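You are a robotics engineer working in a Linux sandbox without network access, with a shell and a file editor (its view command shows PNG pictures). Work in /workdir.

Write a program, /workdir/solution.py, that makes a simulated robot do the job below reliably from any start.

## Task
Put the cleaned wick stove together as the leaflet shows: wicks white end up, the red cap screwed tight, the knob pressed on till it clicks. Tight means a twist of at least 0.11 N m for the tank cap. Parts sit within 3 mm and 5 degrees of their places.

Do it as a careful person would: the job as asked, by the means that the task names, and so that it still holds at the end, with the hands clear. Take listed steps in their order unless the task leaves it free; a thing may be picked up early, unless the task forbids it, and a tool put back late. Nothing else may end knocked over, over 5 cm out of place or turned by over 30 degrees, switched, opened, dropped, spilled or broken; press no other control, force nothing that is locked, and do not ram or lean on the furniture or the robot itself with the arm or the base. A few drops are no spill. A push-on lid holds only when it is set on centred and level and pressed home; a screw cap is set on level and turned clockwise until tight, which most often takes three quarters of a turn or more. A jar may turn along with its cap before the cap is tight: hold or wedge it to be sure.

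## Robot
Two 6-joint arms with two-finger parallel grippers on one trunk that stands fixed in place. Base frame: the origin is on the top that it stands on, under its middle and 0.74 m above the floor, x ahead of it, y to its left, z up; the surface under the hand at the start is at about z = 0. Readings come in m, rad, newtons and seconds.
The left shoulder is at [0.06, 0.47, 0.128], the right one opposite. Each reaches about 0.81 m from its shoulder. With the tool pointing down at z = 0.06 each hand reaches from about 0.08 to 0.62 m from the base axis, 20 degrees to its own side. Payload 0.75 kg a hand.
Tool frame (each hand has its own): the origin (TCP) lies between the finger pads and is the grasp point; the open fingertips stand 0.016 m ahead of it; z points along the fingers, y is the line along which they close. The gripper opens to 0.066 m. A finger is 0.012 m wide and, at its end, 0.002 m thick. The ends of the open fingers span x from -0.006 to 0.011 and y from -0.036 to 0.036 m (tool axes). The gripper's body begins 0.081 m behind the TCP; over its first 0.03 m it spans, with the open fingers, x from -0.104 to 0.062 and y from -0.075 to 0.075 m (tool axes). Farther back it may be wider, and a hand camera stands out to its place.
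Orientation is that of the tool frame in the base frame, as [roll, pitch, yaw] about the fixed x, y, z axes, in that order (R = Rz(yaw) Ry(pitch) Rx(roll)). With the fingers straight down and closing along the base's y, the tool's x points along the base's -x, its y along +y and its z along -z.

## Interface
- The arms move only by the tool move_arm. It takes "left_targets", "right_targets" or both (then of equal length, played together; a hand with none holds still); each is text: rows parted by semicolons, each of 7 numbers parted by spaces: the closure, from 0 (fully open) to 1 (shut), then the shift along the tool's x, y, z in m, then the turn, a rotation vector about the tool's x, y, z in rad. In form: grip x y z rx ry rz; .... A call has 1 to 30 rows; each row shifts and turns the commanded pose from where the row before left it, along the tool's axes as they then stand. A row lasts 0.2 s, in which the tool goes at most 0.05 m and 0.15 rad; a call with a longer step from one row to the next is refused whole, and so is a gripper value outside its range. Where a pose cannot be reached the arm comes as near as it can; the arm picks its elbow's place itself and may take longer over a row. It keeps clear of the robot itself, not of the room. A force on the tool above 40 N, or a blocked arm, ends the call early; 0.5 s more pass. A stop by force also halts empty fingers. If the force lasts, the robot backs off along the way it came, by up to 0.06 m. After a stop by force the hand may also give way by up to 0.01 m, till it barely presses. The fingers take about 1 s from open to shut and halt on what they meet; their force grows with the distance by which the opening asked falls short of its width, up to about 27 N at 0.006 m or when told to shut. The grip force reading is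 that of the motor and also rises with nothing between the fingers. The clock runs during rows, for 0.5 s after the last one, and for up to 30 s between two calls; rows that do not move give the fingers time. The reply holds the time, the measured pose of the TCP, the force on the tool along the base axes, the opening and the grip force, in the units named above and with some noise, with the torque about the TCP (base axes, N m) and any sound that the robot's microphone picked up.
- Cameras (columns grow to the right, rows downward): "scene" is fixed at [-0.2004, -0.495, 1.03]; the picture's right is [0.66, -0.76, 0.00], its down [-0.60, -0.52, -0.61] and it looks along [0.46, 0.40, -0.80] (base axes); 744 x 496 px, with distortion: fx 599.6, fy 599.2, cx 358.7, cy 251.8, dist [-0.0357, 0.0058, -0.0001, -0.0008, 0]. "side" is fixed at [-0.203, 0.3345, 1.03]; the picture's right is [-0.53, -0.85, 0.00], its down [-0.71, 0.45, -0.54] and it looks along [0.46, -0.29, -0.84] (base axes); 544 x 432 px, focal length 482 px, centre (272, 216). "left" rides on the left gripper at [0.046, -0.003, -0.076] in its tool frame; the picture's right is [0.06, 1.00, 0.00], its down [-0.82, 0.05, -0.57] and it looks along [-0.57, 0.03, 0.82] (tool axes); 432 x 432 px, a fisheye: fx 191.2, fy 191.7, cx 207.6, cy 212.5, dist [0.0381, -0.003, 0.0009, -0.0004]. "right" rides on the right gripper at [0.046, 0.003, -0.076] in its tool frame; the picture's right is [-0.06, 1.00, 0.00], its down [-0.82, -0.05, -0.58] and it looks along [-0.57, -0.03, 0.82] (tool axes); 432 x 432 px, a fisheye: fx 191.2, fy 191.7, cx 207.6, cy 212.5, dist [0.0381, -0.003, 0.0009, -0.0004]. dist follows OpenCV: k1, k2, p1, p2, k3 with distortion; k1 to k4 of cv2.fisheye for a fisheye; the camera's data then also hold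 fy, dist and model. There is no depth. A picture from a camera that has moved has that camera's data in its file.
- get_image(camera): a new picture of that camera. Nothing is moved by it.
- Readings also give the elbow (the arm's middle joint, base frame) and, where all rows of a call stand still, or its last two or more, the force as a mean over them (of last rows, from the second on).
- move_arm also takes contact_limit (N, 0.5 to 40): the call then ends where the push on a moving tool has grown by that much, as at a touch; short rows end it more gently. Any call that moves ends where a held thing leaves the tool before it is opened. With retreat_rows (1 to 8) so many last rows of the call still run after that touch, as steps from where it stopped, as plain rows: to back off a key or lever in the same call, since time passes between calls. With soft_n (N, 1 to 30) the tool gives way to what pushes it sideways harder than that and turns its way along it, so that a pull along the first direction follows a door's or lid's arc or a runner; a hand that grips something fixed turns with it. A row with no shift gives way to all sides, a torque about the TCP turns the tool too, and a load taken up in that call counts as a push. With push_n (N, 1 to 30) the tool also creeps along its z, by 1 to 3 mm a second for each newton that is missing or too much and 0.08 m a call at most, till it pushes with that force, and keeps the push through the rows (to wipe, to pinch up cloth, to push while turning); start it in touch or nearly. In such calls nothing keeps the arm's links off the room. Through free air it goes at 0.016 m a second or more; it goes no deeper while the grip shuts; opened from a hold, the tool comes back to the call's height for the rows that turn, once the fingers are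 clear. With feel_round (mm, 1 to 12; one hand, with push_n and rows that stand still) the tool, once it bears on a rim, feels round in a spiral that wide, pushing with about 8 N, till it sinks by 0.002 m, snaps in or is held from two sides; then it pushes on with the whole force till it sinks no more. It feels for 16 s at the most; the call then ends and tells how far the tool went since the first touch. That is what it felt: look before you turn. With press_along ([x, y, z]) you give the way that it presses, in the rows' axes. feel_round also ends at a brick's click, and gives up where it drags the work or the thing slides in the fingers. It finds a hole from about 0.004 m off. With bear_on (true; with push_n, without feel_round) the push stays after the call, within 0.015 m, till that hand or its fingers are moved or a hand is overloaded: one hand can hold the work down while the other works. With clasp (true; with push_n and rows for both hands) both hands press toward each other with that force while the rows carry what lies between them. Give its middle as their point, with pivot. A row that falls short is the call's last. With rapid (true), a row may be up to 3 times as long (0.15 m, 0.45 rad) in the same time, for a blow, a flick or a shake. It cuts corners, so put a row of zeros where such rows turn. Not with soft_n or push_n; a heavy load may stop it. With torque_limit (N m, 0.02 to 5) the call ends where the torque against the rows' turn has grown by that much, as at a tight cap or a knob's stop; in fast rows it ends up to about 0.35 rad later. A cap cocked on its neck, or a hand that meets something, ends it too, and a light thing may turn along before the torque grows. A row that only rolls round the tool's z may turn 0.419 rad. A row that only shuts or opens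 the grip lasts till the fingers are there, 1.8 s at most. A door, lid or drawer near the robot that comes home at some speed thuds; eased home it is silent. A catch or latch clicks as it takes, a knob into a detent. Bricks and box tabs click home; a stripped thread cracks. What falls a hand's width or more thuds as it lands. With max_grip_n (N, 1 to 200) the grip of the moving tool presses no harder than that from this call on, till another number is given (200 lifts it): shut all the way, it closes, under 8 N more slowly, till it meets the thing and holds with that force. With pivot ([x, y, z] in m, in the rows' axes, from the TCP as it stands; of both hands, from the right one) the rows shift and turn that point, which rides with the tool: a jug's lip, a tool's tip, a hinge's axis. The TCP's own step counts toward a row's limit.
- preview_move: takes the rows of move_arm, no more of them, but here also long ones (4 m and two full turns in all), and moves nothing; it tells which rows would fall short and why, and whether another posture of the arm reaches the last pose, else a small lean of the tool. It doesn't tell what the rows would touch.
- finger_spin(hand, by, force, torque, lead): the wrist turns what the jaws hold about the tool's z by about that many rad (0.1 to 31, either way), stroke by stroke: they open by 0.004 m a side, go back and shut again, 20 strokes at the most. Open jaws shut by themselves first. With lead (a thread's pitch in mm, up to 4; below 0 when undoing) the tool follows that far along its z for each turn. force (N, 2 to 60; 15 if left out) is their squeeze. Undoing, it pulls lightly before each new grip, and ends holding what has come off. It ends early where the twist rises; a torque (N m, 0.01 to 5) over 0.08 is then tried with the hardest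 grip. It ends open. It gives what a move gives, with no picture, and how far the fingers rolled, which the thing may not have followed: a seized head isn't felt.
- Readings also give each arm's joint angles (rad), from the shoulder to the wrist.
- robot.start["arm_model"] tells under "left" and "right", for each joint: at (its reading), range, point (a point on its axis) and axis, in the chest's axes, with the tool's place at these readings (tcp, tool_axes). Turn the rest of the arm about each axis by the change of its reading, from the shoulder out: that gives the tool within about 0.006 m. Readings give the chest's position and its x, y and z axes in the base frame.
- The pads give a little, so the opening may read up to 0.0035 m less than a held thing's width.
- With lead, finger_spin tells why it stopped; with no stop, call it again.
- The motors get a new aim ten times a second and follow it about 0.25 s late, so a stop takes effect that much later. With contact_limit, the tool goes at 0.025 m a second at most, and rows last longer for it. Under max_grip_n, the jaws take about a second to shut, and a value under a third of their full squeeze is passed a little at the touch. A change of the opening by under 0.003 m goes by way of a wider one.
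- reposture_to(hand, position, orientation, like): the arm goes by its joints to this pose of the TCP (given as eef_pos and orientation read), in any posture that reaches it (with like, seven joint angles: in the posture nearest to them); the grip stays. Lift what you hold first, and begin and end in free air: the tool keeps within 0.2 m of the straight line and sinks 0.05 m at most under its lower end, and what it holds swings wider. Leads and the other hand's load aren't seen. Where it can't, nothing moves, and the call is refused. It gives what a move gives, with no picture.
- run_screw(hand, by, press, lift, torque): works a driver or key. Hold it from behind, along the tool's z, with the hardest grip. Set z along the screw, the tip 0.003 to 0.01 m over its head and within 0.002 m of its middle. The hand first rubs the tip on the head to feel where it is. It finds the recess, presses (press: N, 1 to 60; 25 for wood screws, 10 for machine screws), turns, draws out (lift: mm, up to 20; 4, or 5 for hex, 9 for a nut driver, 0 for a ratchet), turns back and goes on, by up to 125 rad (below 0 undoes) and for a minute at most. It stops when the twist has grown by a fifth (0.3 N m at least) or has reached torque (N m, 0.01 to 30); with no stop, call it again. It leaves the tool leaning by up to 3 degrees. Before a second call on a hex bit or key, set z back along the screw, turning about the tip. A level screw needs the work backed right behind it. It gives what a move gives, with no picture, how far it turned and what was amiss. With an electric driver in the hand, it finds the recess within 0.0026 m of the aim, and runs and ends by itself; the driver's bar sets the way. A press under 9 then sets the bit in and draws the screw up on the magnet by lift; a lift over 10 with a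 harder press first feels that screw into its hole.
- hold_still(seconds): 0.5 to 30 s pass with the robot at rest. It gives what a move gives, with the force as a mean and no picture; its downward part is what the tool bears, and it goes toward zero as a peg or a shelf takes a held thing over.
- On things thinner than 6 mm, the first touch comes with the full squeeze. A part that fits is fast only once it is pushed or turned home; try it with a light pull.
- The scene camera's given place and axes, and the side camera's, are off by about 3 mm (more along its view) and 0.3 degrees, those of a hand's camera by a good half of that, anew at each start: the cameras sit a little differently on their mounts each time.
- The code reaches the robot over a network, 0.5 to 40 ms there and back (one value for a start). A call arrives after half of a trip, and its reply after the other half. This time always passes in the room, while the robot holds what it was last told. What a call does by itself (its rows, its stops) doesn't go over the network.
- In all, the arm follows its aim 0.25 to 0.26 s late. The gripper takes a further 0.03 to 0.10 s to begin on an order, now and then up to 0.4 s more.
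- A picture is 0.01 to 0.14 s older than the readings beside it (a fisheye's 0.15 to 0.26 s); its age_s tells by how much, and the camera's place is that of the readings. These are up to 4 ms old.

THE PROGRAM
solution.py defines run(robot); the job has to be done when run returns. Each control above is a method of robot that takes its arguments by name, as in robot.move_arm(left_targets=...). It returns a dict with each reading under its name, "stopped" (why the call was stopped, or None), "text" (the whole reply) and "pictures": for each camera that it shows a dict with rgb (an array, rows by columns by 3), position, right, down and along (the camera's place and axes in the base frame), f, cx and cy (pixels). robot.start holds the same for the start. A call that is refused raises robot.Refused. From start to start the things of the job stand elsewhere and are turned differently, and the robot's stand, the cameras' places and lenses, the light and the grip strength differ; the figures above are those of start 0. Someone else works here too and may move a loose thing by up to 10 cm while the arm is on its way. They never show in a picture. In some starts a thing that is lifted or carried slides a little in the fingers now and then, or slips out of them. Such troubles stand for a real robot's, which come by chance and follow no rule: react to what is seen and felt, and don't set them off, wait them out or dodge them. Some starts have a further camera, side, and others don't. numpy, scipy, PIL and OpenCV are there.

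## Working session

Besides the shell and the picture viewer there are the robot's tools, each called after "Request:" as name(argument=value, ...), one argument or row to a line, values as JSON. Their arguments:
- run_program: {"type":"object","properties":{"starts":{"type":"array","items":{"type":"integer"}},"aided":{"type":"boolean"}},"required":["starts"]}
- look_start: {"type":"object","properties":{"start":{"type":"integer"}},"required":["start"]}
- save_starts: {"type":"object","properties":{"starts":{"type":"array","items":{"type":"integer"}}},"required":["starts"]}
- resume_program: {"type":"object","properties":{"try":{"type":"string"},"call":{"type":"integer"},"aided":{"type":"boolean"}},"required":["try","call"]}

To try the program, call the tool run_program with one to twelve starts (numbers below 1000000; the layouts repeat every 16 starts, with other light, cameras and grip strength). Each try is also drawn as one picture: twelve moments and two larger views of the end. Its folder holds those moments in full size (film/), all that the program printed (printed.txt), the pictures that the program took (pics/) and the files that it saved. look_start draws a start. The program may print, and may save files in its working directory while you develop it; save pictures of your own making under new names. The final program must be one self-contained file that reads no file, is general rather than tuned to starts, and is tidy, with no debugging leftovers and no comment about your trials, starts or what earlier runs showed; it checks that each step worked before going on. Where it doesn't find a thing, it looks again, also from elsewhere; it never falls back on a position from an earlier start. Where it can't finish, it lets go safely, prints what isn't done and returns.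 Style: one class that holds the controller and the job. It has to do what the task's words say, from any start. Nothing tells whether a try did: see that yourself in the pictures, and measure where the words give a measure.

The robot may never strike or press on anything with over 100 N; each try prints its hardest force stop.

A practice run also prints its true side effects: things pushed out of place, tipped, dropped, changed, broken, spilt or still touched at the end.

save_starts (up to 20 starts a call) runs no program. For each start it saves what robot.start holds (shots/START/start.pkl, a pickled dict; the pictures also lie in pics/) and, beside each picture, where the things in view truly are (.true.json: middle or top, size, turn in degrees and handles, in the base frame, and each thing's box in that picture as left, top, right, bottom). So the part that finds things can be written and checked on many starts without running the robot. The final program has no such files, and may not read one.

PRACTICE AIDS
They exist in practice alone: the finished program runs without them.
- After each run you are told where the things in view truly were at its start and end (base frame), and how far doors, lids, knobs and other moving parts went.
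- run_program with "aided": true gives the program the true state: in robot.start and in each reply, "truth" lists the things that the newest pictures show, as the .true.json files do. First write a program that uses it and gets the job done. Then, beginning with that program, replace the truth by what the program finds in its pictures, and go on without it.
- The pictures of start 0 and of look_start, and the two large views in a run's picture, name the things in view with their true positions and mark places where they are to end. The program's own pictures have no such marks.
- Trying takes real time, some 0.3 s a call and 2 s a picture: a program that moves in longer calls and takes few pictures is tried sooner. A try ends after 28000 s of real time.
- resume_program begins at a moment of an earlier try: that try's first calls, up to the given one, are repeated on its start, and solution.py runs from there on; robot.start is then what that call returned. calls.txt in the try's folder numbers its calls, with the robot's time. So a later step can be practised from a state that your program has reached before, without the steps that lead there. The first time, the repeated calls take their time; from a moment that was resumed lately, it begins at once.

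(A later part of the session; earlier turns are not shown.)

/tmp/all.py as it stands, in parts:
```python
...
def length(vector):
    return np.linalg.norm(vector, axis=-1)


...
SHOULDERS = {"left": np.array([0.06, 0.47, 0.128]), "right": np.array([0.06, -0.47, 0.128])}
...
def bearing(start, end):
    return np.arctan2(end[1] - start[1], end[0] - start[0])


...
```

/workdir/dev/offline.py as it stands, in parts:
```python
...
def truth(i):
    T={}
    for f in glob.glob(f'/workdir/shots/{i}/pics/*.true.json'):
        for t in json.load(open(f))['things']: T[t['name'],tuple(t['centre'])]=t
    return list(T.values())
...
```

```bash
cd /workdir && cat src/o_survey.py src/p_job.py
```

```text
    # ------------------------------------------------------------ finding the things

    def park(self, arm, inward=0.4):
        heading = inward * bearing(arm.shoulder, (0.4, 0))
        goal = pose((*(arm.shoulder[:2] + polar(0.27, heading)), 0.27), pointing(heading, 0.2))
        if length(twist_between(self.where(arm), goal)) > 0.05:
            self.travel(arm, goal)

    def fixed_views(self):
        names = [name for name in self.robot.start["pictures"] if name not in SHOULDERS]
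        return [make_view(self.robot.get_image(camera=name)["pictures"][name]) for name in names]

    def find_tank(self):
        tank, doubt, found = SimpleNamespace(**TANK), spread(6 * MM, 0, 0, 4 * DEG), [(None, 0)]
        for inward in (0.4, -0.1, 0.8):
            for arm in self.right, self.left:
                self.park(arm, inward)
            for view in self.fixed_views():
                for spot, _ in likely_spots([view], tank, 2):
                    if max(support for _, support in found) < 0.55:
                        found.append(confirm([view], tank, best_turn([view], tank, upright(*spot, 0), doubt, []), doubt, []))
            frame, support = max(found, key=lambda one: one[1])
            if support > 0.52:
                break
        if support < 0.4:
            raise Mishap("the tank was not found")
        self.tank = self.new_node(None, frame, spread(6 * MM, 0, 0, 1 * DEG), name="tank", **TANK)
        self.things.append(self.tank)
        self.unseen = 0.105

    def calibrate(self, arm):
        """Learns an arm's errors from views of the tank in several postures. Gives the views."""
        target, views = carry(self.where(self.tank), 0.08 * UP), []
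        for yaw in bearing(arm.shoulder, target) + DEG * np.array([0, 50, -50, 25, -25, 0]):
            self.travel(arm, self.viewpoint(arm, target, 0.3, [yaw], DEG * np.array([12, 25, 32, 40]))[0])
            view = self.look(arm)
            state, covariance = self.state.copy(), self.covariance.copy()
            for _ in range(0 if views else 4):
                self.observe(view, self.tank, 0.1)
                self.covariance = covariance.copy()
            if self.observe(view, self.tank, 0.45):
                views.append(view)
            else:
                self.state = state
            if len(views) == 3:
                return views
        raise Mishap(f"the {arm.name} camera does not make out the tank")

    def view_of(self, arm, spot, turn=0.0, distance=0.32):
        target = np.array([*spot[:2], 0])
        yaws = bearing(arm.shoulder, target) + turn + DEG * np.array([0, 30, -30, 60, -60])
        goal, strain = self.viewpoint(arm, target, distance, yaws, DEG * np.array([-8, 5, 20, 35]), ahead=0)
        if strain < 0.5:
            self.travel(arm, goal)
        view = self.look(arm)
        self.observe(view, self.tank, 0.5)
        return view

    def sweep_table(self, arm, turn=0.0):
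        side = np.sign(arm.shoulder[1])
        views = [self.view_of(arm, (x, side * y), turn)
                 for x, y in ((0.12, 0.13), (0.2, 0.3), (0.33, 0.22), (0.38, 0.42), (0.25, 0.42))]
        self.park(arm)
        return views

    def loose(self, name):
        return [thing for thing in self.things if thing.name == name and thing.parent is None]

    def missing(self, name):
        return len(PARTS[name]["seats"]) - sum(thing.name == name for thing in self.things)

    def find_standing(self, views, name):
        """Adds the parts of this name that the views show upright on the table and that are not yet known."""
        part, doubt = SimpleNamespace(**PARTS[name]), spread(3 * MM, 1 * MM, 0, 4 * DEG * bool(PARTS[name]["turns"]))
        others = [(thing.shape, self.where(thing)) for thing in self.things]
        found, taken = [], [(row[:2], row[4]) for row in FIXTURES]
        taken += [(self.where(thing)[:2, 3], thing.size / 2) for thing in self.things if thing.name != "stand"]
        for spot, votes in likely_spots(views, part, self.missing(name) + 4):
            if sum(merit > votes + 0.75 for merit, _ in found) >= self.missing(name):
                break
            if all(length(spot - at) > 0.8 * (radius + part.size / 2) for at, radius in taken):
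                guess = best_turn(views, part, upright(*spot, FLOOR), doubt, others)
                frame, support = confirm(views, part, guess, doubt, others)
                self.candidate(name, frame, votes, support)
                if support > SEEN and support + votes > 0.8:
                    found.append((support + votes, frame))
        for _, frame in sorted(found, key=lambda one: -one[0])[:self.missing(name)]:
            self.things.append(self.new_node(None, frame, 2 * doubt, name=name, **PARTS[name]))

    def survey(self):
        self.find_tank()
        views = []
        for arm in self.arms:
            views += self.calibrate(arm)[1:] + self.sweep_table(arm)
        for turn in (1.1, -1.1, None):
            for name in sorted(PARTS, key=lambda name: -PARTS[name]["size"]):
                if self.missing(name):
                    self.find_standing(views, name)
            if turn is None or not any(map(self.missing, PARTS)):
                break
            views = self.fixed_views() + [view for arm in self.arms for view in self.sweep_table(arm, turn)]
        self.unseen = 0

    # ------------------------------------------------------------ handling parts

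    def stand_by(self, arm, part, spot):
        """Puts a hand where it sees a part's seat from the side, or parks it if that is near `spot`."""
        target = carry(self.where(self.tank), np.mean(part.seats, 0)[:3, 3] + part.entry * UP)
        side = 1 if arm is self.left else -1
        yaws = bearing(arm.shoulder, target) + side * DEG * np.array([25, 32, 18, 10, 0])
        goal, _ = self.viewpoint(arm, target, 0.3, yaws, DEG * np.array([50, 40]))
        if min(length((carry(goal, -back * UP) - spot)[:2]) for back in (0, 0.15)) < 0.17:
            self.park(arm)
        elif length(twist_between(self.where(arm), goal)) > 0.05:
            self.travel(arm, goal)

    def tool_for(self, arm, frame):
        """The pose of the tool that gives what it holds this pose."""
        return frame @ inverse(self.where(arm.held)) @ self.where(arm)

    def inspect(self, arm, part, slip):
        view = self.look(arm)
        self.observe(view, self.tank, SEEN)
        return self.track(view, part, slip) or 0

    def take(self, part, plan):
        arm, clear = plan.arm, part.height - part.grip + 8 * MM

        def grasp(height):
            return raised(self.where(part) @ plan.hold, height)

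        def sight():
            before = grasp(0)
            if self.inspect(arm, part, MOVED) < 0.9 * SEEN:
                raise Mishap(f"the {part.name} is not where it was")
            return length((grasp(0) - before)[:3, 3])

        self.stand_by(self.other(arm), part, grasp(0)[:3, 3])
        arm.closure = 1 - min(part.width + 18 * MM, OPENING) / OPENING
        self.travel(arm, grasp(clear + 18 * MM))
        if sight() > 4 * MM:
            self.move(arm, grasp(clear + 8 * MM))
            sight()
        self.move(arm, grasp(clear))
        self.settle(arm, grasp(clear), 1.5 * MM)
        self.move(arm, grasp(0), stride=0.012)
        sight()
        self.settle(arm, grasp(0), 0.8 * MM)
        self.set_jaws(arm, 0, max_grip_n=part.squeeze)
        if not holds(arm, part):
            self.set_jaws(arm, part.width + 14 * MM)
            raise Mishap(f"the fingers missed the {part.name}")
        plan.origin, arm.held = self.where(part), part
        self.attach(part, arm, inverse(self.where(arm)) @ plan.origin, SLIDE / 9, pose(PINCH))
        self.move(arm, raised(self.where(arm), 0.04), stride=0.012)
        self.inspect(arm, part, SLIDE)

    def insert(self, part, plan):
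        arm, helper = plan.arm, self.other(plan.arm)

        def goal(height):
            return self.tool_for(arm, raised(self.where(self.tank) @ plan.seat, height))

        def foot():
            return (inverse(self.where(arm)) @ self.where(part))[:3, 3]

        def above():
            return self.misfit(part, plan.seat)[2]

        self.travel(arm, goal(part.clear + 25 * MM))
        self.stand_by(helper, part, goal(0)[:3, 3])
        for attempt in range(5):
            self.unsettle(part, SLIDE / 25)
            self.inspect(arm, part, SLIDE)
            self.move(arm, goal(min(above(), part.clear + 15 * MM)), goal(part.entry + 8 * MM), stride=0.012)
            self.settle(arm, goal(part.entry + 6 * MM), 0.8 * MM, foot())
            for hand in arm, helper:
                self.inspect(hand, part, SLIDE * (hand is arm))
            self.settle(arm, goal(part.entry + 2.5 * MM), point=foot())
            for depth in (0.5 * MM, 4 * MM):
                shift = carry(goal(part.entry - depth), foot()) - self.where(part)[:3, 3]
                self.step_joints(arm, self.shifted_joints(arm, foot(), shift))
            for height in sorted({max(part.short - 2 * MM, part.entry - 10 * MM), part.short - 2 * MM})[::-1]:
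                self.move(arm, goal(height), stride=0.006)
                if above() > height + 7 * MM:
                    break
            self.inspect(arm, part, SLIDE)
            if part.short + 2 * MM < above() < part.entry - 4 * MM:
                self.move(arm, goal(part.short - 6 * MM), stride=0.006)
            if above() < part.short + 2.5 * MM:
                return
            self.move(arm, raised(self.where(arm), part.entry + 15 * MM - above()), stride=0.012)
        raise Mishap(f"the {part.name} does not go in")

    def misfit(self, part, seat):
        return twist_between(self.where(self.tank) @ seat, self.where(part))

    def let_go(self, arm, parent, frame):
        part, arm.held = arm.held, None
        self.attach(part, parent, frame, spread(1 * MM, 1.5 * MM, 0.7 * DEG, 1 * DEG))
        self.set_jaws(arm, part.width + 12 * MM)
        self.move(arm, raised(self.where(arm), part.height - part.grip + 20 * MM), stride=0.015)

    def put_back(self, part, plan):
        arm = plan.arm
        self.travel(arm, self.tool_for(arm, raised(plan.origin, 45 * MM)))
        self.inspect(arm, part, SLIDE)
        self.settle(arm, self.tool_for(arm, raised(plan.origin, 32 * MM)))
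        self.move(arm, self.tool_for(arm, raised(plan.origin, -1 * MM)), stride=0.006)
        self.let_go(arm, None, self.where(part))

    def press_home(self, part, plan):
        for depth in (5, 9, 14):
            self.move(plan.arm, self.tool_for(plan.arm, raised(self.where(self.tank) @ plan.seat, -depth * MM)))
            if self.sounds and any(sound in self.sounds[-1] for sound in ("snap", "click")):
                self.move(plan.arm, self.where(plan.arm))
                return
        raise Mishap("the knob did not click")

    def seated(self, part, seat):
        support = max(self.inspect(arm, part, ASKEW) for arm in self.arms)
        misfit = self.misfit(part, seat)
        lean = length(misfit[3:5])
        return (support > SEEN and length(misfit[:3]) < 2.8 * MM and lean < 4.5 * DEG
                and misfit[2] + lean * part.size / 2 < 3.3 * MM)

    def tighten(self, cap):
        """Screws the cap down stroke by stroke, within the widest room that the posts leave."""
        def hold(yaw, height=0.0):
            return pose(self.where(cap)[:3, 3] + (cap.grip + height) * UP, pointing(yaw, tilt)) @ pose(-PINCH)

        choices, hull, stroke = [], self.hull(cap.width + 12 * MM), DEG * np.arange(0, -81, -10)
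        for arm in self.arms:
            bodies = self.obstacles(arm, cap, other_hand=False)
            for tilt in DEG * np.array([-9, 9]):
                strains = [self.strain(arm, hold(k * 10 * DEG), hull, bodies) for k in range(36)]
                choices += [(np.roll(strains, 8 - k)[:9].sum(), arm, tilt, k * 10 * DEG) for k in range(36)]
        _, arm, tilt, first = min(choices, key=lambda choice: choice[0])
        self.stand_by(self.other(arm), cap, self.where(cap)[:3, 3])
        arm.closure = 1 - (cap.width + 12 * MM) / OPENING
        self.travel(arm, hold(first + stroke[3], 35 * MM))
        tight = False
        for count in range(30):
            if count % 4 == 0:
                self.unsettle(cap, spread(0.3 * MM, 2 * MM, 0, 0))
                self.inspect(arm, cap, ASKEW)
            self.move(arm, hold(first, 15 * MM * (count == 0)), hold(first))
            self.settle(arm, hold(first), 0.8 * MM)
            self.set_jaws(arm, 0, max_grip_n=cap.squeeze)
            reply = self.move(arm, *[hold(yaw, -2 * MM) for yaw in np.linspace(first, first + stroke[-1], 17)[1:]],
                              torque_limit=0.1)
            yaw = first + wrapped(yaw_of(self.where(arm)) + np.pi - first)
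            while reply["stopped"] and not tight and yaw > first + stroke[-1]:
                yaw -= 4 * DEG
                self.move(arm, hold(yaw, -2 * MM))
                tight = arm.torque[2] > 0.28
                self.turning(arm, yaw - first)
            self.set_jaws(arm, cap.width + 12 * MM)
            if tight:
                break
            self.move(arm, *[hold(back) for back in np.linspace(yaw, first, 5)[1:-1]])
        self.move(arm, raised(self.where(arm), 35 * MM))
        self.unsettle(cap, spread(0.3 * MM, 2 * MM, 1 * DEG, 0))
        self.inspect(self.other(arm), cap, ASKEW)
        if not tight or self.misfit(cap, cap.seats[0])[2] > -2 * MM:
            raise Mishap("the cap did not go tight")

    def recover(self, part, plan):
        """Gets the hand free after a mishap, and finds out where the part now is."""
        arm, spot = plan.arm, self.where(part)[:3, 3]
        if arm.held and holds(arm, part):
            self.put_back(part, plan)
            return
        arm.held = None
        self.things = [thing for thing in self.things if thing is not part]
        self.move(arm, self.lifted(arm, self.where(arm), self.where(arm)[2, 3] + 0.08), stride=0.02)
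        arm.closure, self.unseen, views = 0.0, 0.105, []
        self.park(self.other(arm))
        for turn in (0, 1, -1):
            views.append(self.view_of(arm, spot, turn))
        self.find_standing(views, part.name)
        self.unseen = 0

    def mount(self, name, seat):
        """Takes a part to its seat, and goes on till it is seen to sit there."""
        self.failed = []
        for _ in range(6):
            if not self.loose(name):
                raise Mishap(f"no {name} was found")
            part = min(self.loose(name), key=lambda one: length(self.misfit(one, seat)[:3]))
            plan = self.plan(part, seat)
            self.failed.append(self.where(part) @ plan.hold)
            try:
                self.take(part, plan)
                self.insert(part, plan)
                if name == "knob":
                    self.press_home(part, plan)
                self.let_go(plan.arm, self.tank, plan.seat)
                if self.seated(part, plan.seat):
                    return part
                self.attach(part, None, self.where(part), ASKEW / 9)
            except Mishap as mishap:
                self.mishap(mishap)
                self.recover(part, plan)
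        raise Mishap(f"the {name} could not be seated")

    def run(self):
        try:
            self.survey()
            for name, part in PARTS.items():
                for seat in sorted(part["seats"], key=lambda one: -length((self.where(self.tank) @ one)[:3, 3] - self.left.shoulder)):
                    mounted = self.mount(name, seat)
                    if name == "cap":
                        self.tighten(mounted)
        except Mishap as mishap:
            print(f"Not done: {mishap}.")
        for arm in self.arms:
            self.park(arm)
```

```bash
cd /workdir && cat dev/hooks.py dev/ev.py dev/build.py dev/full.py dev/ed.py dev/sv.py dev/vz.py dev/offline.py dev/fits.py
```

```text
import pickle, traceback, io, builtins, time
LOG=[]; TXT=io.StringIO()
np.set_printoptions(suppress=True,linewidth=220,formatter={'float':lambda v:f'{v:.1f}'})
def say(*a): builtins.print(*a,file=TXT)
NAMES={'fuel strainer':'strainer','burner ring':'ring','stove wick':'wick','inner sleeve':'inner','middle sleeve':'middle','outer sleeve':'outer','flame spreader':'spreader','pot stand':'stand','tank cap':'cap'}
class Spy:
    def __init__(s,r): s.r=r; s.start=r.start; s.Refused=r.Refused; s.n=0; s.time=0; s.truth=r.start.get('truth'); s.pic=None
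    def __getattr__(s,k):
        f=getattr(s.r,k)
        def g(**kw):
            s.n+=1
            try: r=f(**kw)
            except s.Refused as e: say(s.n,'REFUSED',k,str(e)[:200]); raise
            s.time=r.get('time',s.time); s.truth=r.get('truth',s.truth)
            if k=='get_image': s.pic=r['pictures'][kw['camera']]
            else:
                extra=[l for l in r['text'].split('\n') if l.strip() and not l.startswith(('time','left_','right_','chest','hardest','stops so','stopped')) and 'allow a turn' not in l]
                if extra or r['stopped']: say(s.n,'  >>',k,r['stopped'],' | '.join(extra)[:400])
            return r
        return g
class Dev(StoveAssembler):
    tag=''
    def __init__(s,r): super().__init__(Spy(r))
    def note(s,v,**k):
        v.log=dict(n=s.robot.n,pic=s.robot.pic,pose=v.pose,clear=np.packbits(v.clear),tag=s.tag,name=v.camera.name,truth=s.robot.truth,things=[(t.name,s.where(t)) for t in s.things],fits=[],**k); LOG.append(v.log)
    def look(s,arm):
        v=super().look(arm); s.note(v,q=arm.joints,w=arm.width,tool=s.where(arm))
        say(s.robot.n,'look',arm.name,s.tag,f't={s.robot.time}'); return v
    def measure(s,v,t,*a,**k):
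        g,_,D=s.sighting(v,t); f=super().measure(v,t,*a,**k)
        if f is not None:
            d=twist_between(g,f.pose); f.chi=d@np.linalg.solve(D,d); f.d=d
            if hasattr(v,'log'): v.log['fits'].append((t.name,inverse(v.pose)@g,inverse(v.pose)@f.pose,f.support))
            if t.name!='fingers' or f.chi>15: say(f'     fit {t.name} s={f.support:.2f} n={f.count} sh={f.share:.2f} chi={f.chi:.0f}',d[:3]/MM,d[3:]/DEG)
        return f
    def believe(s,v,t,f):
        super().believe(v,t,f)
        if hasattr(v,'log'):
            v.log.update(pose=v.pose,things=[(t.name,s.where(t)) for t in s.things])
            if v.camera.parent: v.log['tool']=s.where(v.camera.parent)
    def settle(s,arm,goal,tolerance=.5*MM,point=PINCH):
        n=s.robot.n; m0=carry(goal,point)-carry(s.where(arm),point); r=super().settle(arm,goal,tolerance,point)
        say(s.robot.n,f'   settle {s.robot.n-n} .',m0/MM,(carry(goal,point)-carry(s.where(arm),point))/MM); return r
    def plan(s,part,seat):
        s.checkpoint(); s.tag=part.name; p=super().plan(part,seat); s.p=p; say(s.robot.n,'=====',part.name,p.arm.name,f'tilt {p.tilt/DEG:.0f} cost {p.cost:.2f}',s.where(part)[:3,3]/MM); return p
    def inspect(s,arm,part,slip):
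        r=super().inspect(arm,part,slip)
        if arm.held is part:
            d=inverse(pose(PINCH))@inverse(s.where(arm))@s.where(part)@s.p.hold@pose(PINCH); say(s.robot.n,f'   inhand {part.name} w={arm.width/MM:.1f} s={r:.2f}',d[:3,3]/MM,turn_of(d)/DEG)
        return r
    def misfit(s,part,seat):
        d=super().misfit(part,seat)
        if part.parent is not None and getattr(s,'said',0)!=s.robot.n: s.said=s.robot.n; say(s.robot.n,'   at',part.name,d[:3]/MM,d[3:]/DEG,f'F',s.p.arm.force)
        return d
    def seated(s,part,seat):
        r=super().seated(part,seat); d=s.misfit(part,seat); say(s.robot.n,'SEATED' if r else 'UNSEATED',part.name,d[:3]/MM,d[3:]/DEG); return r
    def turning(s,arm,yaw): say(s.robot.n,f'   turning {yaw/DEG:.0f} {arm.torque[2]:.2f}')
    def mishap(s,m):
        say(s.robot.n,'MISHAP',m); s.checkpoint()
    def route(s,arm,goal):
        t=time.process_time(); r=super().route(arm,goal); say(s.robot.n,'travel',arm.name,goal[:3,3]/MM,f'{len(r[0])} poses {time.process_time()-t:.1f}s worst {r[1]:.2f}'); return r
    def candidate(s,name,F,votes,support): say(f'   cand {name}',F[:3,3]/MM,f'{yaw_of(F)/DEG:.0f} v={votes:.2f} s={support:.2f} t={time.process_time():.0f}')
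    def checkpoint(s):
        pickle.dump((s.robot.n,{k:v for k,v in s.__dict__.items() if k!='robot'}),open(f'ck_{s.robot.n}.pkl','wb')); say(s.robot.n,'checkpoint')
    def truths(s):
        t=s.robot.truth
        return t['things'] if isinstance(t,dict) else t or []
def run(robot):
    s=Dev(robot)
    if CK:
        import base64,zlib
        s.robot.n,d=pickle.loads(zlib.decompress(base64.b64decode(CK))); s.__dict__.update(d)
    try: script(s)
    except Exception: print(traceback.format_exc()[-900:])
    finally:
        for a in s.arms: say(a.name,'offsets',s.state[a.errors][:6]/DEG,'flex',s.state[a.errors][6:]*1e3,'cam',s.state[a.camera.cells]*1e3,'trail',a.trail.ravel()*1e3)
        say('cpu',time.process_time())
        pickle.dump(LOG,open('log.pkl','wb')); open('say.txt','w').write(TXT.getvalue())
import sys,re,glob
# compact event list per run:  ev.py runprefix
for d in sorted(glob.glob(f'/workdir/runs/{sys.argv[1]}*'),key=lambda d:int(d.split('start')[1])):
    o=[]; last=None
    try: L=open(d+'/say.txt').read().split('\n')
    except OSError: print(d,'no log'); continue
    for l in L:
        w=l.split(); e=None
        if 'UNSEATED' in l or 'MISHAP' in l or 'NOTE' in l: e=l[:110]
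        elif 'SEATED' in l: o.append(w[2][:2])
        elif 'REFUSED' in l: e=w[0]+' REF'
        elif '>>' in l and 'heard: snap' not in l and 'torque grew' not in l: e=w[0]+' '+re.sub(r'; the commanded pose.*one|approached as far as the arm can|None|move_arm','',' '.join(w[2:]))[:130]
        elif 'inhand' in l:
            v=list(map(float,re.findall(r'-?\d+\.\d+',l)))[2:]
            if (max(map(abs,v[:3]))>4 or max(map(abs,v[3:]))>6) and (not last or last[0]!=w[2] or max(abs(a-b) for a,b in zip(v,last[1]))>3): e=f'{w[0]} slid {w[2]} '+','.join(f'{x:.0f}' for x in v); last=(w[2],v)
        elif 'worst' in l and float(w[-1])>.4: e=f'{w[0]} worst {w[-1]}'
        if e and not (o and o[-1].split()[1:3]==f'[{e}]'.split()[1:3] and 'slid' not in e and 'NOTE' not in e): o.append(f'[{e}]')
    print(d.split('/')[-1],' '.join(o)[:int(sys.argv[2]) if len(sys.argv)>2 else 900])
import sys,glob,base64,zlib
s=''.join(open(f).read() for f in sorted(glob.glob('/workdir/src/*.py')))
if len(sys.argv)>1:
    s+='\nCK=None\n'+open('/workdir/dev/hooks.py').read()
    for f in sys.argv[1:]:
        s+='\n'+(open(f).read() if f.endswith('.py') else 'CK=%r\n'%base64.b64encode(zlib.compress(open(f,'rb').read())))
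open('/workdir/solution.py','w').write(s); compile(s,'solution.py','exec')
def script(s): s.run()
def sub(p,*pairs):
    p='/workdir/'+p; s=open(p).read()
    for a,b in zip(pairs[::2],pairs[1::2]):
        assert a in s,(p,a); s=s.replace(a,b)
    open(p,'w').write(s)
def cut(p,a,b,new):
    p='/workdir/'+p; s=open(p).read(); i=s.index(a); j=s.index(b,i) if b else len(s); open(p,'w').write(s[:i]+new+s[j:])
from vz import *
# sv.py run size cols spec...   spec = n[:names][:f(ull)|p(lain)|t(fit)|x0,y0,x1,y1]
V=views(sys.argv[1]); ims=[]
for s in sys.argv[4:]:
    a=s.split(':')+['','','']
    ims.append(show(V[int(a[0])],a[1].split(',') if a[1] else None,int(sys.argv[2]),list(map(int,a[3].split(','))) if a[3] else 'f' in a[2] or 'p' in a[2],'t' in a[2],'p' in a[2]))
sheet(ims,int(sys.argv[3]))
import sys,glob,os,pickle; sys.path.insert(0,'/workdir/dev')
SRC=''.join(open(f).read() for f in sorted(glob.glob('/workdir/src/*.py'))); open('/tmp/all.py','w').write(SRC); exec(compile(SRC,'/tmp/all.py','exec'))
np.set_printoptions(suppress=True,linewidth=200,precision=2)
import exp_base
def oldpics(run):
    d=glob.glob(f'/workdir/runs/{run}')[0]
    L=pickle.load(open(d+'/log.pkl','rb'))
    names=[os.path.basename(f)[:3] for f in sorted(glob.glob(d+'/pics/*.png')) if not os.path.basename(f).startswith('000')]
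    out={}
    for n,e in zip(names,[e for e in L if 'cam' in e]):
        p=e['r']['pictures'][e['cam']]
        v=make_view(p); v.raw=p['rgb']; v.name=h=e['cam']; v.tag=e['tag']
        if h in('left','right'):
            l=e['last']; v.tool=pose(l[h+'_eef_pos'],Rotation.from_euler('xyz',l[h+'_orientation']).as_matrix()); v.q=exp_base.q6(h,l[h+'_joint angles']); v.w=l[h+'_gripper_width']; v.last=l
        out[n]=v
    return out
def draw(view,items,k=3,box=None,others=(),label='',size=None):
    pts=[]
    for i,(shape,frame) in enumerate(items):
        pr=edge_probes(view,shape,frame,list(others)+items[:i]+items[i+1:],2)
        if pr is None: continue
        w=(pr.strength*np.exp(-.5*(pr.offsets/.7)**2)).max(1)
        pts+=list(zip(pr.pixels,w))
    H,W=view.clear.shape
    if box is None:
        a=np.array([p for p,w in pts]) if pts else np.array([[0,0],[W,H]]); c=(a.min(0)+a.max(0))/2; r=min(max((a.max(0)-a.min(0)).max()/2+10,30),min(H,W)//2-1)
        c=np.clip(c,r,[W-r,H-r]); box=[int(c[0]-r),int(c[1]-r)]; box+=[box[0]+int(2*r),box[1]+int(2*r)]
    if size: k=size/(box[2]-box[0])
    im=cv2.resize(np.ascontiguousarray(view.raw[box[1]:box[3],box[0]:box[2],::-1]),None,fx=k,fy=k,interpolation=cv2.INTER_CUBIC)
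    im=(255*(im/255.)**.7).astype(np.uint8)
    for p,w in pts:
        q=((p-box[:2]+.5)*k-.5)*16
        cv2.circle(im,(int(q[0]),int(q[1])),12,(0,255,0) if w>.25 else (255,0,255),-1,cv2.LINE_AA,4)
    cv2.putText(im,label,(3,14),0,.5,(0,255,255))
    return im
def sheet(ims,cols,out='/workdir/v/a.png'):
    H=max(i.shape[0] for i in ims); W=max(i.shape[1] for i in ims)
    ims=[np.pad(i,((0,H-i.shape[0]),(0,W-i.shape[1]),(0,0))) for i in ims]
    while len(ims)%cols: ims.append(0*ims[0])
    cv2.imwrite(out,np.vstack([np.hstack(ims[i:i+cols]) for i in range(0,len(ims),cols)]))
def rundir(run=''):
    return sorted(glob.glob(f'/workdir/runs/*{run}'))[-1]
def views(run=''):
    out={}
    for e in pickle.load(open(rundir(run)+'/log.pkl','rb')):
        v=make_view(e['pic']); v.read=v.pose; v.raw=e['pic']['rgb']; sh=v.clear.shape
        v.__dict__.update(e); v.clear=np.unpackbits(e['clear'])[:sh[0]*sh[1]].reshape(sh); out[e['n']]=v
    return out
def shp(n): return TANK['shape'] if n=='tank' else PARTS[n]['shape'] if n in PARTS else make_shape(filling(17,0,22,[(0,0)]),circle(7,22))
def show(v,only=None,size=600,full=False,fit=False,plain=False):
    T=[(n,v.pose@f) for n,g,f,s in v.fits if n!='fingers'] if fit else v.things
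    it=[(shp(n),f) for n,f in T if only is None or n in only]; ot=[(shp(n),f) for n,f in v.things if only is not None and n not in only]
    return draw(v,[] if plain else it,others=ot,size=size,box=[0,0,v.raw.shape[1],v.raw.shape[0]] if full is True else full or None,label=f'{v.n} {v.name} {v.tag}')
from vz import *
import json,time
exec(open('/workdir/dev/hooks.py').read().split('class Spy')[0])
exec(open('/workdir/dev/s_cal.py').read())
def world(i):
    st=pickle.load(open(f'/workdir/shots/{i}/start.pkl','rb')); s=StoveAssembler(SimpleNamespace(start=st))
    s.tank=s.new_node(None,upright(.335,-.075,0),spread(.005,0,0,.02),name='tank',**TANK); s.things.append(s.tank)
    seed(s,truth(i)); s.unseen=0; return s
def truth(i):
    T={}
    for f in glob.glob(f'/workdir/shots/{i}/pics/*.true.json'):
        for t in json.load(open(f))['things']: T[t['name'],tuple(t['centre'])]=t
    return list(T.values())
if __name__=='__main__':
  for i in map(int,sys.argv[1:]):
    s=world(i)
    for name,K in PARTS.items():
        parts=sorted([t for t in s.things if t.name==name],key=lambda t:s.where(t)[1,3])
        seats=sorted(K['seats'],key=lambda S:-length((s.where(s.tank)@S)[:3,3]-s.left.shoulder))
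        for t,S in zip(parts,seats):
            t0=time.time(); p=s.plan(t,S)
            if p.cost==np.inf: print(name,'NONE'); continue
            a=s.where(t)@p.hold; b=s.where(s.tank)@p.seat@p.hold; B=s.obstacles(p.arm,t,other_hand=False)
            f=lambda T:f"{T[:3,3]/MM} yaw {stance_of(p.arm.shoulder,T)[3]/DEG:.0f}"
            print(i,name,p.arm.name,f'cost {p.cost:.2f} tilt {p.tilt/DEG:.0f}',f(a),'%.2f'%s.strain(p.arm,a,s.hull(t.width+.016),B),f(b),'%.2f'%s.strain(p.arm,raised(b,t.short),s.hull(t.width+.008),B),f'{time.time()-t0:.1f}s')
            s.attach(t,s.tank,p.seat,spread(0,0,0,0))
import sys,re,glob
# compact fit table:  fits.py run from to
f=sorted(glob.glob(f'/workdir/runs/*{sys.argv[1]}'))[-1]+'/say.txt'; a,b=map(int,sys.argv[2:4]); on=False
for l in open(f):
    m=re.match(r'(\d+) ',l)
    if m: on=a<=int(m[1])<=b
    if not on: continue
    if ' look ' in l: print('\n'+l.split()[0],l.split()[2][0],end=' ')
    elif ' fit ' in l:
        m=re.search(r'fit (\w+) s=0?(\S+) n=(\d+) sh=0?(\S+) chi=(\d+)',l); print(f'{m[1][:4]} {m[2]}/{m[3]}/x{m[5]}',end=' ')
    elif 'settle' in l: print('S'+l.split()[2]+l.split()[3][0],end=' ')
    elif 'travel' in l: print('T'+l.split()[-1],end=' ')
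```

View /workdir/start0/pics/000_scene.png

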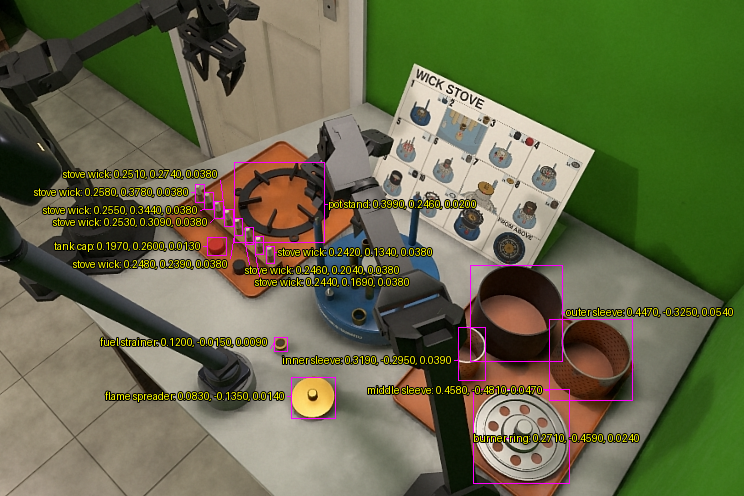

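```bash
cd /workdir && python3 dev/ev.py 015 700; ls runs | tail -30 | tr '\n' ' '
```

```text
015_start1 st kn ca [293   right hand out of reach, : row 1 (row 1: the arm can't take that pose from this posture; short by 0.0 m and 0.07 rad)] [312 slid ring -3,-1,3,-3,-13,-0] [312 worst 0.57] [315 slid ring -3,-1,2,-1,-20,1] [316   right hand out of reach, : row 2 (row 2: joint 5 at its end (1 is at the shoulder); short by 0.006 m and 0.052 rad)] [318 REF] [318 MISHAP the right hand does not get to its place] [318 worst 0.71] [331  stopped in row 4 (right hand): the force on the tool passed its limit at 57 N (the readings are from after the stop)] [337 MISHAP the ring is not where it was]
015_start4 [65 MISHAP the fingers missed the strainer] st kn ca ri wi wi wi wi wi wi wi [669 MISHAP the wick is not where it was]
015_start5 st kn ca [298  stopped in row 1 (right hand): the held thing left the tool] [299 MISHAP the ring slipped out of the fingers] ri [390 UNSEATED wick [-0.6 -0.8 -3.6] [-0.2 -1.5 0.0]] wi wi wi wi wi wi wi wi in sp mi ou st
015_start6 st kn ca [283 slid ring -3,-0,2,1,-18,-3] [283 worst 0.93] [286 slid ring -3,-0,1,2,-24,-3] [287   right hand out of reach, : row 1 (row 1: joint 5 at its end (1 is at the shoulder); short by 0.007 m and 0.07 rad)] [289 REF] [289 MISHAP the right hand does not get to its place] [289 worst 0.72] [299  stopped in row 4 (right hand): the force on the tool passed its limit at 61 N (the readings are from after the stop)] [305 MISHAP the ring is not where it was]
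015_start7 st kn ca ri wi wi wi wi wi wi wi wi in sp mi ou st
015_start8 st kn ca [280 slid ring -1,-1,-1,-1,-14,-3] [280 worst 0.59] [283 slid ring -2,-0,1,1,-29,-4] [284   right hand out of reach, : row 2 (row 2: joint 5 at its end (1 is at the shoulder); short by 0.014 m and 0.122 rad)] [286 REF] [286 MISHAP the right hand does not get to its place] [286 worst 0.80] [295  stopped in row 4 (right hand): the force on the tool passed its limit at 52 N (the readings are from after the stop)] [301 MISHAP the ring is not where it was]
015_start9 st kn ca ri wi wi [470 UNSEATED wick [-1.1 -2.2 -2.3] [0.9 2.4 -0.0]] wi wi wi wi wi wi in sp mi ou st
015_start10 st [98 MISHAP the knob is not where it was] kn ca [294 worst 0.47] [306 slid ring -2,-1,2,-1,-14,-3] [306 worst 0.70] [309 slid ring -3,-1,2,-1,-21,-3] [311 REF] [326   right hand out of reach, : row 2 (row 2: joint 5 at its end (1 is at the shoulder); short by 0.008 m and 0.0 rad)] ri wi wi [444 MISHAP the left hand does not get to its place] [509 slid wick -2,-0,1,0,-9,-0] wi wi [594 slid wick 1,-0,4,2,-13,0] wi wi wi
005_start0 005_start1 005_start2 005_start3 005_start4 005_start5 005_start6 005_start7 006_start1 006_start4 007_start0 007_start3 007_start5 008_start0 009_start0 010_start3 011_start3 012_start0 012_start3 013_start0 014_start1 014_start2 015_start1 015_start10 015_start4 015_start5 015_start6 015_start7 015_start8 015_start9 
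```

```bash
cd /workdir/dev && cat > /tmp/t1.py <<'E'
from offline import *
for i in range(16):
    T={}
    for t in truth(i): T.setdefault(t['name'],[]).append(t)
    r=np.array(T['burner ring'][0]['centre'][:2]); d=r-SHOULDERS['right'][:2]
    o=[f"{n[:3]} {length(np.array(T[n][0]['centre'][:2])-r)*1e3-82-R:.0f}@{np.degrees(bearing(r,T[n][0]['centre'])):.0f}" for n,R in(('inner sleeve',37.5),('middle sleeve',61.5),('outer sleeve',77.5)) if n in T]
    near=sorted((min(length(np.array(t['centre'][:2])-S[:2]) for S in SHOULDERS.values())-t['size'][0]/2,t['name']) for t in truth(i) if t['name']!='burner ring' and 'tray' not in t['name'])[0]
    print(i,r,f'{length(d)*1e3:.0f}@{np.degrees(np.arctan2(d[1],d[0])):.0f}',o,f'{near[0]:.3f}',near[1])
print(truth(0)[0]); print({t['name'] for t in truth(0)})
E
python3 /tmp/t1.py 2>&1 | tail -30 || true; cp /tmp/t1.py t1.py; python3 t1.py | tail -20; ls ../runs/015_start8/*.pkl ../runs/015_start6/*.pkl
```

```text
Traceback (most recent call last):
  File "/tmp/t1.py", line 1, in <module>
    from offline import *
ModuleNotFoundError: No module named 'offline'
0 [0.3 -0.5] 211@3 ['inn 51@74', 'mid 45@-7', 'out 62@37'] 0.213 stove wick
1 [0.2 -0.5] 176@-0 ['inn 207@108', 'mid 45@-5', 'out 62@39'] 0.150 fuel strainer
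2 [0.2 -0.5] 180@-2 ['inn 51@77', 'mid 44@-4', 'out 62@41'] 0.181 fuel strainer
3 [0.2 -0.5] 187@-7 ['inn 51@70', 'mid 45@-11', 'out 62@33'] 0.222 stove wick
4 [0.3 -0.5] 192@-4 ['inn 298@108', 'mid 45@-11', 'out 62@33'] 0.179 flame spreader
5 [0.3 -0.5] 211@3 ['inn 331@108', 'mid 45@-7', 'out 62@37'] 0.222 stove wick
6 [0.2 -0.5] 164@6 ['inn 266@106', 'mid 45@-12', 'out 61@33'] 0.187 flame spreader
7 [0.2 -0.5] 187@1 ['inn 185@118', 'mid 52@-11', 'out 56@34'] 0.207 stove wick
8 [0.2 -0.4] 173@12 ['inn 31@66', 'mid 51@-18', 'out 52@27'] 0.189 flame spreader
9 [0.3 -0.5] 208@-6 ['inn 404@104', 'mid 45@-5', 'out 62@39'] 0.173 flame spreader
10 [0.2 -0.5] 176@2 ['inn 54@83', 'mid 45@-14', 'out 61@30'] 0.198 fuel strainer
11 [0.3 -0.5] 208@4 ['inn 263@126', 'mid 45@-7', 'out 62@37'] 0.222 stove wick
12 [0.2 -0.5] 184@-9 ['inn 52@75', 'mid 44@-6', 'out 61@38'] 0.142 fuel strainer
13 [0.2 -0.5] 180@-3 ['inn 261@108', 'mid 46@-2', 'out 62@42'] 0.153 fuel strainer
14 [0.3 -0.5] 211@3 ['inn 21@98', 'mid 45@-7', 'out 62@37'] 0.133 fuel strainer
15 [0.3 -0.5] 211@3 ['inn 51@74', 'mid 45@-7', 'out 62@37'] 0.188 flame spreader
{'name': 'fuel strainer', 'centre': [0.12, -0.015, 0.009], 'size': [0.026, 0.026, 0.018], 'yaw': 96.0, 'tilt': 0, 'foot_top_z': [0.0, 0.018]}
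{'stove wick', 'fuel strainer', 'middle sleeve', 'outer sleeve', 'pot stand', 'burner ring', 'flame spreader', 'tank cap', 'inner sleeve'}
../runs/015_start6/ck_135.pkl
../runs/015_start6/ck_271.pkl
../runs/015_start6/ck_289.pkl
../runs/015_start6/ck_302.pkl
../runs/015_start6/ck_305.pkl
../runs/015_start6/ck_54.pkl
../runs/015_start6/ck_95.pkl
../runs/015_start6/log.pkl
../runs/015_start8/ck_139.pkl
../runs/015_start8/ck_268.pkl
../runs/015_start8/ck_286.pkl
../runs/015_start8/ck_298.pkl
../runs/015_start8/ck_301.pkl
../runs/015_start8/ck_54.pkl
../runs/015_start8/ck_96.pkl
../runs/015_start8/log.pkl
```

```bash
cd /workdir && grep -n "=====" runs/015_start4/say.txt | head -14; sed -n '/^[0-9]* ===== wick/,$p' runs/015_start4/say.txt | awk '/===== wick/{c++} c==6' | head -48 | cut -c1-130
```

```text
79:54 ===== strainer left tilt 20 cost 0.32 [306.6 412.6 1.9]
103:76 ===== strainer left tilt 20 cost 0.38 [288.2 424.6 1.9]
153:112 ===== knob left tilt 0 cost 0.30 [210.3 160.1 2.0]
210:156 ===== cap left tilt 20 cost 0.32 [210.4 240.4 2.0]
312:306 ===== ring right tilt 0 cost 0.21 [253.2 -488.8 3.3]
364:347 ===== wick left tilt 35 cost 0.55 [262.4 118.0 2.1]
423:389 ===== wick left tilt 35 cost 0.48 [264.0 153.5 2.2]
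479:430 ===== wick left tilt 35 cost 0.48 [263.5 188.1 2.2]
537:483 ===== wick left tilt 25 cost 0.36 [264.3 222.6 2.2]
592:528 ===== wick left tilt 25 cost 0.36 [264.5 258.7 2.2]
646:573 ===== wick left tilt 20 cost 0.31 [264.7 293.0 2.3]
699:621 ===== wick left tilt 20 cost 0.32 [264.0 326.9 2.0]
753:665 ===== wick left tilt 25 cost 0.36 [263.8 360.2 1.8]
573 ===== wick left tilt 20 cost 0.31 [264.7 293.0 2.3]
573 travel right [173.7 -147.8 246.9] 23 poses 0.0s worst 0.00
574 travel left [264.0 293.7 110.8] 25 poses 0.0s worst 0.02
577 look left wick t=707.6
     fit wick s=0.19 n=30 sh=0.60 chi=1 [-3.0 0.0 -1.3] [-0.6 -0.0 0.0]
     fit wick s=0.69 n=31 sh=0.62 chi=7 [3.6 15.1 2.3] [-0.3 0.2 0.0]
580 look left wick t=709.4
     fit wick s=0.71 n=37 sh=0.64 chi=1 [-0.9 1.4 3.5] [-0.2 -0.0 0.0]
     fit wick s=0.70 n=39 sh=0.65 chi=1 [-1.2 1.9 3.7] [0.2 0.1 0.0]
582    settle 1 . [0.3 2.1 -2.0] [0.5 0.2 1.0]
585 look left wick t=712.8
     fit wick s=0.65 n=38 sh=0.49 chi=0 [-0.4 0.5 1.5] [0.1 0.0 -0.0]
     fit wick s=0.65 n=38 sh=0.49 chi=0 [-0.3 0.2 1.4] [-0.0 0.0 -0.0]
587    settle 2 . [-2.4 -0.4 -0.1] [-0.5 0.7 -0.5]
591 look left wick t=718.2
     fit wick s=0.71 n=51 sh=0.65 chi=1 [-0.8 1.2 1.7] [-0.0 0.5 0.0]
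     fit wick s=0.71 n=51 sh=0.65 chi=0 [-0.9 1.3 2.0] [-0.2 0.3 0.0]
591    inhand wick w=9.7 s=0.71 [0.4 -0.6 0.5] [0.1 0.8 -0.4]
591 travel left [355.6 -34.2 217.8] 16 poses 0.0s worst 0.00
594 look left wick t=723.1
     fit tank s=0.63 n=373 sh=0.31 chi=2 [-0.2 0.4 0.0] [0.2 0.0 -0.1]
     fit wick s=0.67 n=56 sh=0.71 chi=1 [-0.7 1.4 2.1] [-0.7 0.3 -0.0]
     fit wick s=0.67 n=56 sh=0.71 chi=1 [-0.9 1.7 2.8] [-1.2 -0.0 -0.1]
594    inhand wick w=9.7 s=0.67 [0.7 -0.6 0.2] [0.0 0.9 -0.4]
594    at wick [-0.3 2.1 64.6] [-0.3 -0.1 0.1] F [-3.7 7.4 -3.4]
598    settle 3 . [-1.1 -1.3 -2.4] [-0.2 -0.6 1.6]
600 look left wick t=727.4
     fit tank s=0.61 n=326 sh=0.24 chi=1 [0.2 0.3 -0.2] [0.1 -0.0 -0.0]
     fit wick s=0.71 n=56 sh=0.71 chi=1 [-0.1 0.6 1.1] [-0.5 0.5 -0.0]
     fit wick s=0.72 n=56 sh=0.71 chi=0 [0.0 0.7 1.3] [-0.6 0.2 -0.1]
600    inhand wick w=9.7 s=0.71 [0.7 -0.5 -0.0] [-0.0 0.8 -0.3]
602 look right wick t=728.6
     fit tank s=0.59 n=488 sh=0.47 chi=1 [-0.8 0.3 -0.5] [-0.0 0.0 0.1]
     fit wick s=0.75 n=27 sh=0.71 chi=1 [4.5 3.2 -2.4] [-0.6 -0.5 0.0]
     fit wick s=0.75 n=27 sh=0.71 chi=1 [4.5 3.2 -2.4] [-0.6 -0.5 0.0]
609    settle 7 . [0.7 -1.2 -3.5] [-0.2 -0.1 0.2]
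612    at wick [0.2 -0.2 29.5] [0.0 -0.1 0.0] F [5.1 -7.6 1.4]
613    at wick [0.6 -0.6 3.0] [0.0 -0.2 0.0] F [1.9 -5.5 1.4]
615 look left wick t=738.7
     fit tank s=0.54 n=292 sh=0.17 chi=1 [0.1 0.2 0.2] [0.1 -0.1 0.1]
615    inhand wick w=9.7 s=0.00 [0.8 -0.5 -0.3] [-0.0 0.9 -0.3]
615    at wick [0.6 -0.7 2.7] [-0.1 -0.2 0.0] F [3.2 -5.1 1.0]
619 look left wick t=741.9
     fit tank s=0.57 n=348 sh=0.24 chi=0 [-0.1 0.3 -0.2] [0.1 -0.0 -0.0]
     fit wick s=0.81 n=27 sh=0.50 chi=1 [0.4 -1.6 -2.6] [0.5 0.8 -0.0]
     fit wick s=0.81 n=26 sh=0.48 chi=1 [0.1 -1.8 -3.2] [0.8 1.3 -0.0]
621 look right wick t=743.0
     fit tank s=0.60 n=479 sh=0.46 chi=0 [0.0 -0.1 -0.1] [0.0 -0.1 0.0]
```

```bash
cd /workdir && sed -n '592,615p' runs/015_start4/say.txt | cut -c1-120; sed -n '528,550p' runs/015_start4/calls.txt | cut -c1-260
```

```text
528 ===== wick left tilt 25 cost 0.36 [264.5 258.7 2.2]
528 travel left [263.4 260.6 110.5] 15 poses 0.0s worst 0.00
531 look left wick t=658.6
     fit tank s=0.65 n=164 sh=0.20 chi=1 [0.6 0.6 -0.3] [0.0 0.1 0.1]
     fit wick s=0.76 n=34 sh=0.62 chi=10 [3.5 13.9 3.1] [-0.6 -0.6 -0.0]
     fit wick s=0.75 n=35 sh=0.64 chi=6 [3.2 14.2 3.1] [-0.3 -0.4 -0.0]
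534 look left wick t=660.5
     fit tank s=0.59 n=142 sh=0.18 chi=1 [0.6 0.1 -0.0] [-0.0 0.1 0.1]
     fit wick s=0.73 n=32 sh=0.52 chi=0 [-0.5 0.8 1.8] [0.0 -0.1 -0.0]
     fit wick s=0.73 n=32 sh=0.52 chi=0 [-0.5 0.7 1.7] [0.0 -0.0 0.0]
537    settle 2 . [-3.0 1.0 0.4] [-0.7 -0.4 -0.0]
540 look left wick t=664.7
     fit tank s=0.61 n=156 sh=0.19 chi=0 [0.4 -0.3 -0.3] [-0.0 0.1 0.0]
     fit wick s=0.69 n=39 sh=0.46 chi=1 [-0.8 1.4 2.3] [-0.1 -0.2 -0.0]
     fit wick s=0.69 n=40 sh=0.47 chi=1 [-1.1 1.6 2.5] [0.0 -0.0 0.0]
542    settle 2 . [-1.0 0.1 1.9] [0.5 -0.4 0.0]
546 look left wick t=669.9
     fit tank s=0.71 n=84 sh=0.11 chi=0 [-0.1 0.3 -0.0] [-0.0 0.0 0.0]
     fit wick s=0.74 n=53 sh=0.62 chi=1 [-0.7 0.8 1.3] [0.6 -0.4 -0.0]
     fit wick s=0.64 n=46 sh=0.64 chi=3 [1.1 -2.4 -4.2] [-4.8 -3.4 0.5]
546    inhand wick w=9.7 s=0.74 [-0.6 0.4 -0.0] [0.5 0.8 -0.1]
546 travel left [290.8 -95.6 216.7] 17 poses 0.1s worst 0.05
547 travel right [311.0 -370.4 270.0] 14 poses 0.0s worst 0.01
550 look left wick t=678.4
528 653.6 s get_image
529 657.6 s move_arm
530 658.6 s hold_still
531 658.6 s get_image
532 659.5 s move_arm
533 660.5 s hold_still
534 660.5 s get_image
535 661.3 s move_arm
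536 662.0 s reposture_to
537 662.8 s reposture_to
538 663.7 s move_arm
539 664.7 s hold_still
540 664.7 s get_image
541 665.5 s reposture_to
542 666.3 s reposture_to
543 667.6 s move_arm
544 668.9 s move_arm
545 669.9 s hold_still
546 669.9 s get_image
547 674.0 s move_arm
548 677.4 s move_arm
549 678.4 s hold_still
550 678.4 s get_image
```

```bash
cd /workdir && sed -n '479,560p' runs/015_start4/say.txt | grep -v "fit tank" | cut -c1-100 | awk 'NR<22 || NR>46'; cat runs/015_start4/printed.txt | head; ls runs/015_start4
```

```text
430 ===== wick left tilt 35 cost 0.48 [263.5 188.1 2.2]
430 travel left [262.3 192.7 109.9] 17 poses 0.0s worst 0.00
433 look left wick t=562.0
     fit wick s=0.47 n=49 sh=0.69 chi=11 [5.3 2.0 11.0] [0.8 0.7 -0.0]
     fit wick s=0.47 n=49 sh=0.69 chi=9 [5.4 1.8 10.9] [0.6 0.7 -0.0]
436 look left wick t=563.8
     fit wick s=0.46 n=46 sh=0.61 chi=4 [-1.7 4.0 4.0] [-0.3 -1.0 0.0]
     fit wick s=0.48 n=48 sh=0.61 chi=2 [-2.8 5.1 4.5] [-0.1 0.2 0.0]
439    settle 2 . [-2.1 1.5 0.4] [-0.1 -0.0 1.0]
442 look left wick t=568.2
     fit wick s=0.47 n=42 sh=0.48 chi=6 [0.2 -2.6 -4.7] [-0.8 -0.8 0.0]
     fit wick s=0.66 n=48 sh=0.49 chi=10 [-3.7 13.9 3.2] [-0.9 -0.1 0.2]
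446    settle 4 . [-4.5 11.5 0.6] [0.7 -0.5 0.7]
450 look left wick t=576.2
     fit wick s=0.78 n=62 sh=0.66 chi=1 [0.4 2.5 0.8] [1.4 -0.6 -0.0]
     fit wick s=0.79 n=62 sh=0.66 chi=0 [0.4 2.7 1.0] [1.2 -0.8 -0.0]
450    inhand wick w=9.7 s=0.78 [2.4 -0.1 0.2] [-0.7 1.8 0.5]
450 travel left [317.4 -120.8 217.9] 21 poses 0.4s worst 0.17
451 travel right [311.0 -370.4 270.0] 14 poses 0.0s worst 0.00
454 look left wick t=585.9
     fit wick s=0.73 n=71 sh=0.75 chi=1 [-0.6 0.8 1.2] [-1.2 -0.6 0.0]
483 SEATED wick [0.1 0.1 -0.1] [-0.0 -0.0 0.0]
483 checkpoint
483 ===== wick left tilt 25 cost 0.36 [264.3 222.6 2.2]
483 travel right [173.7 -147.7 246.9] 14 poses 0.0s worst 0.00
484 travel left [263.2 224.6 110.5] 22 poses 0.1s worst 0.00
487 look left wick t=618.4
     fit wick s=0.79 n=29 sh=0.56 chi=8 [4.1 9.7 -2.0] [-1.6 0.4 -0.0]
     fit wick s=0.78 n=29 sh=0.56 chi=5 [4.0 10.1 -2.0] [-1.3 0.5 -0.0]
490 look left wick t=620.2
     fit wick s=0.73 n=34 sh=0.58 chi=1 [1.1 -1.6 -3.1] [-0.3 0.5 -0.0]
     fit wick s=0.73 n=34 sh=0.58 chi=1 [1.3 -1.7 -3.2] [-0.4 0.3 -0.0]
493    settle 2 . [-2.8 1.7 -1.0] [0.1 1.1 -0.8]
496 look left wick t=624.7
     fit wick s=0.67 n=41 sh=0.49 chi=3 [-0.5 2.3 2.6] [-1.1 -0.1 -0.0]
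     fit wick s=0.72 n=42 sh=0.49 chi=2 [-1.1 4.7 3.5] [-0.1 -0.3 0.0]
497    settle 1 . [-1.0 2.9 1.5] [-0.5 -0.1 -0.5]
501 look left wick t=629.9
     fit wick s=0.81 n=60 sh=0.71 chi=1 [-0.2 1.3 2.1] [0.2 0.1 0.0]
     fit wick s=0.81 n=60 sh=0.71 chi=0 [-0.3 1.4 2.2] [0.1 0.0 0.0]
501    inhand wick w=9.7 s=0.81 [0.2 -0.4 0.5] [0.1 0.8 0.8]
501 travel left [380.7 -58.9 217.6] 17 poses 0.0s worst 0.00
504 look left wick t=635.1
Not done: no wick was found.
calls.txt
ck_112.pkl
ck_156.pkl
ck_306.pkl
ck_347.pkl
ck_389.pkl
ck_430.pkl
ck_483.pkl
ck_528.pkl
ck_54.pkl
ck_573.pkl
ck_621.pkl
ck_65.pkl
ck_665.pkl
ck_669.pkl
ck_76.pkl
film
film.png
log.pkl
pics
printed.txt
say.txt
solution.py
```

```bash
cd /workdir/dev && grep -n "look left" ../runs/015_start4/say.txt | awk -F'[: ]' '$2>385 && $2<452 {printf "%s ",$2}'; python3 sv.py 015_start4 420 3 433:wick:t:110,110,310,310 436:wick:t:110,110,310,310 442:wick:t:110,110,310,310
```

```text
387 392 395 399 405 408 412 424 428 433 436 442 450 
```

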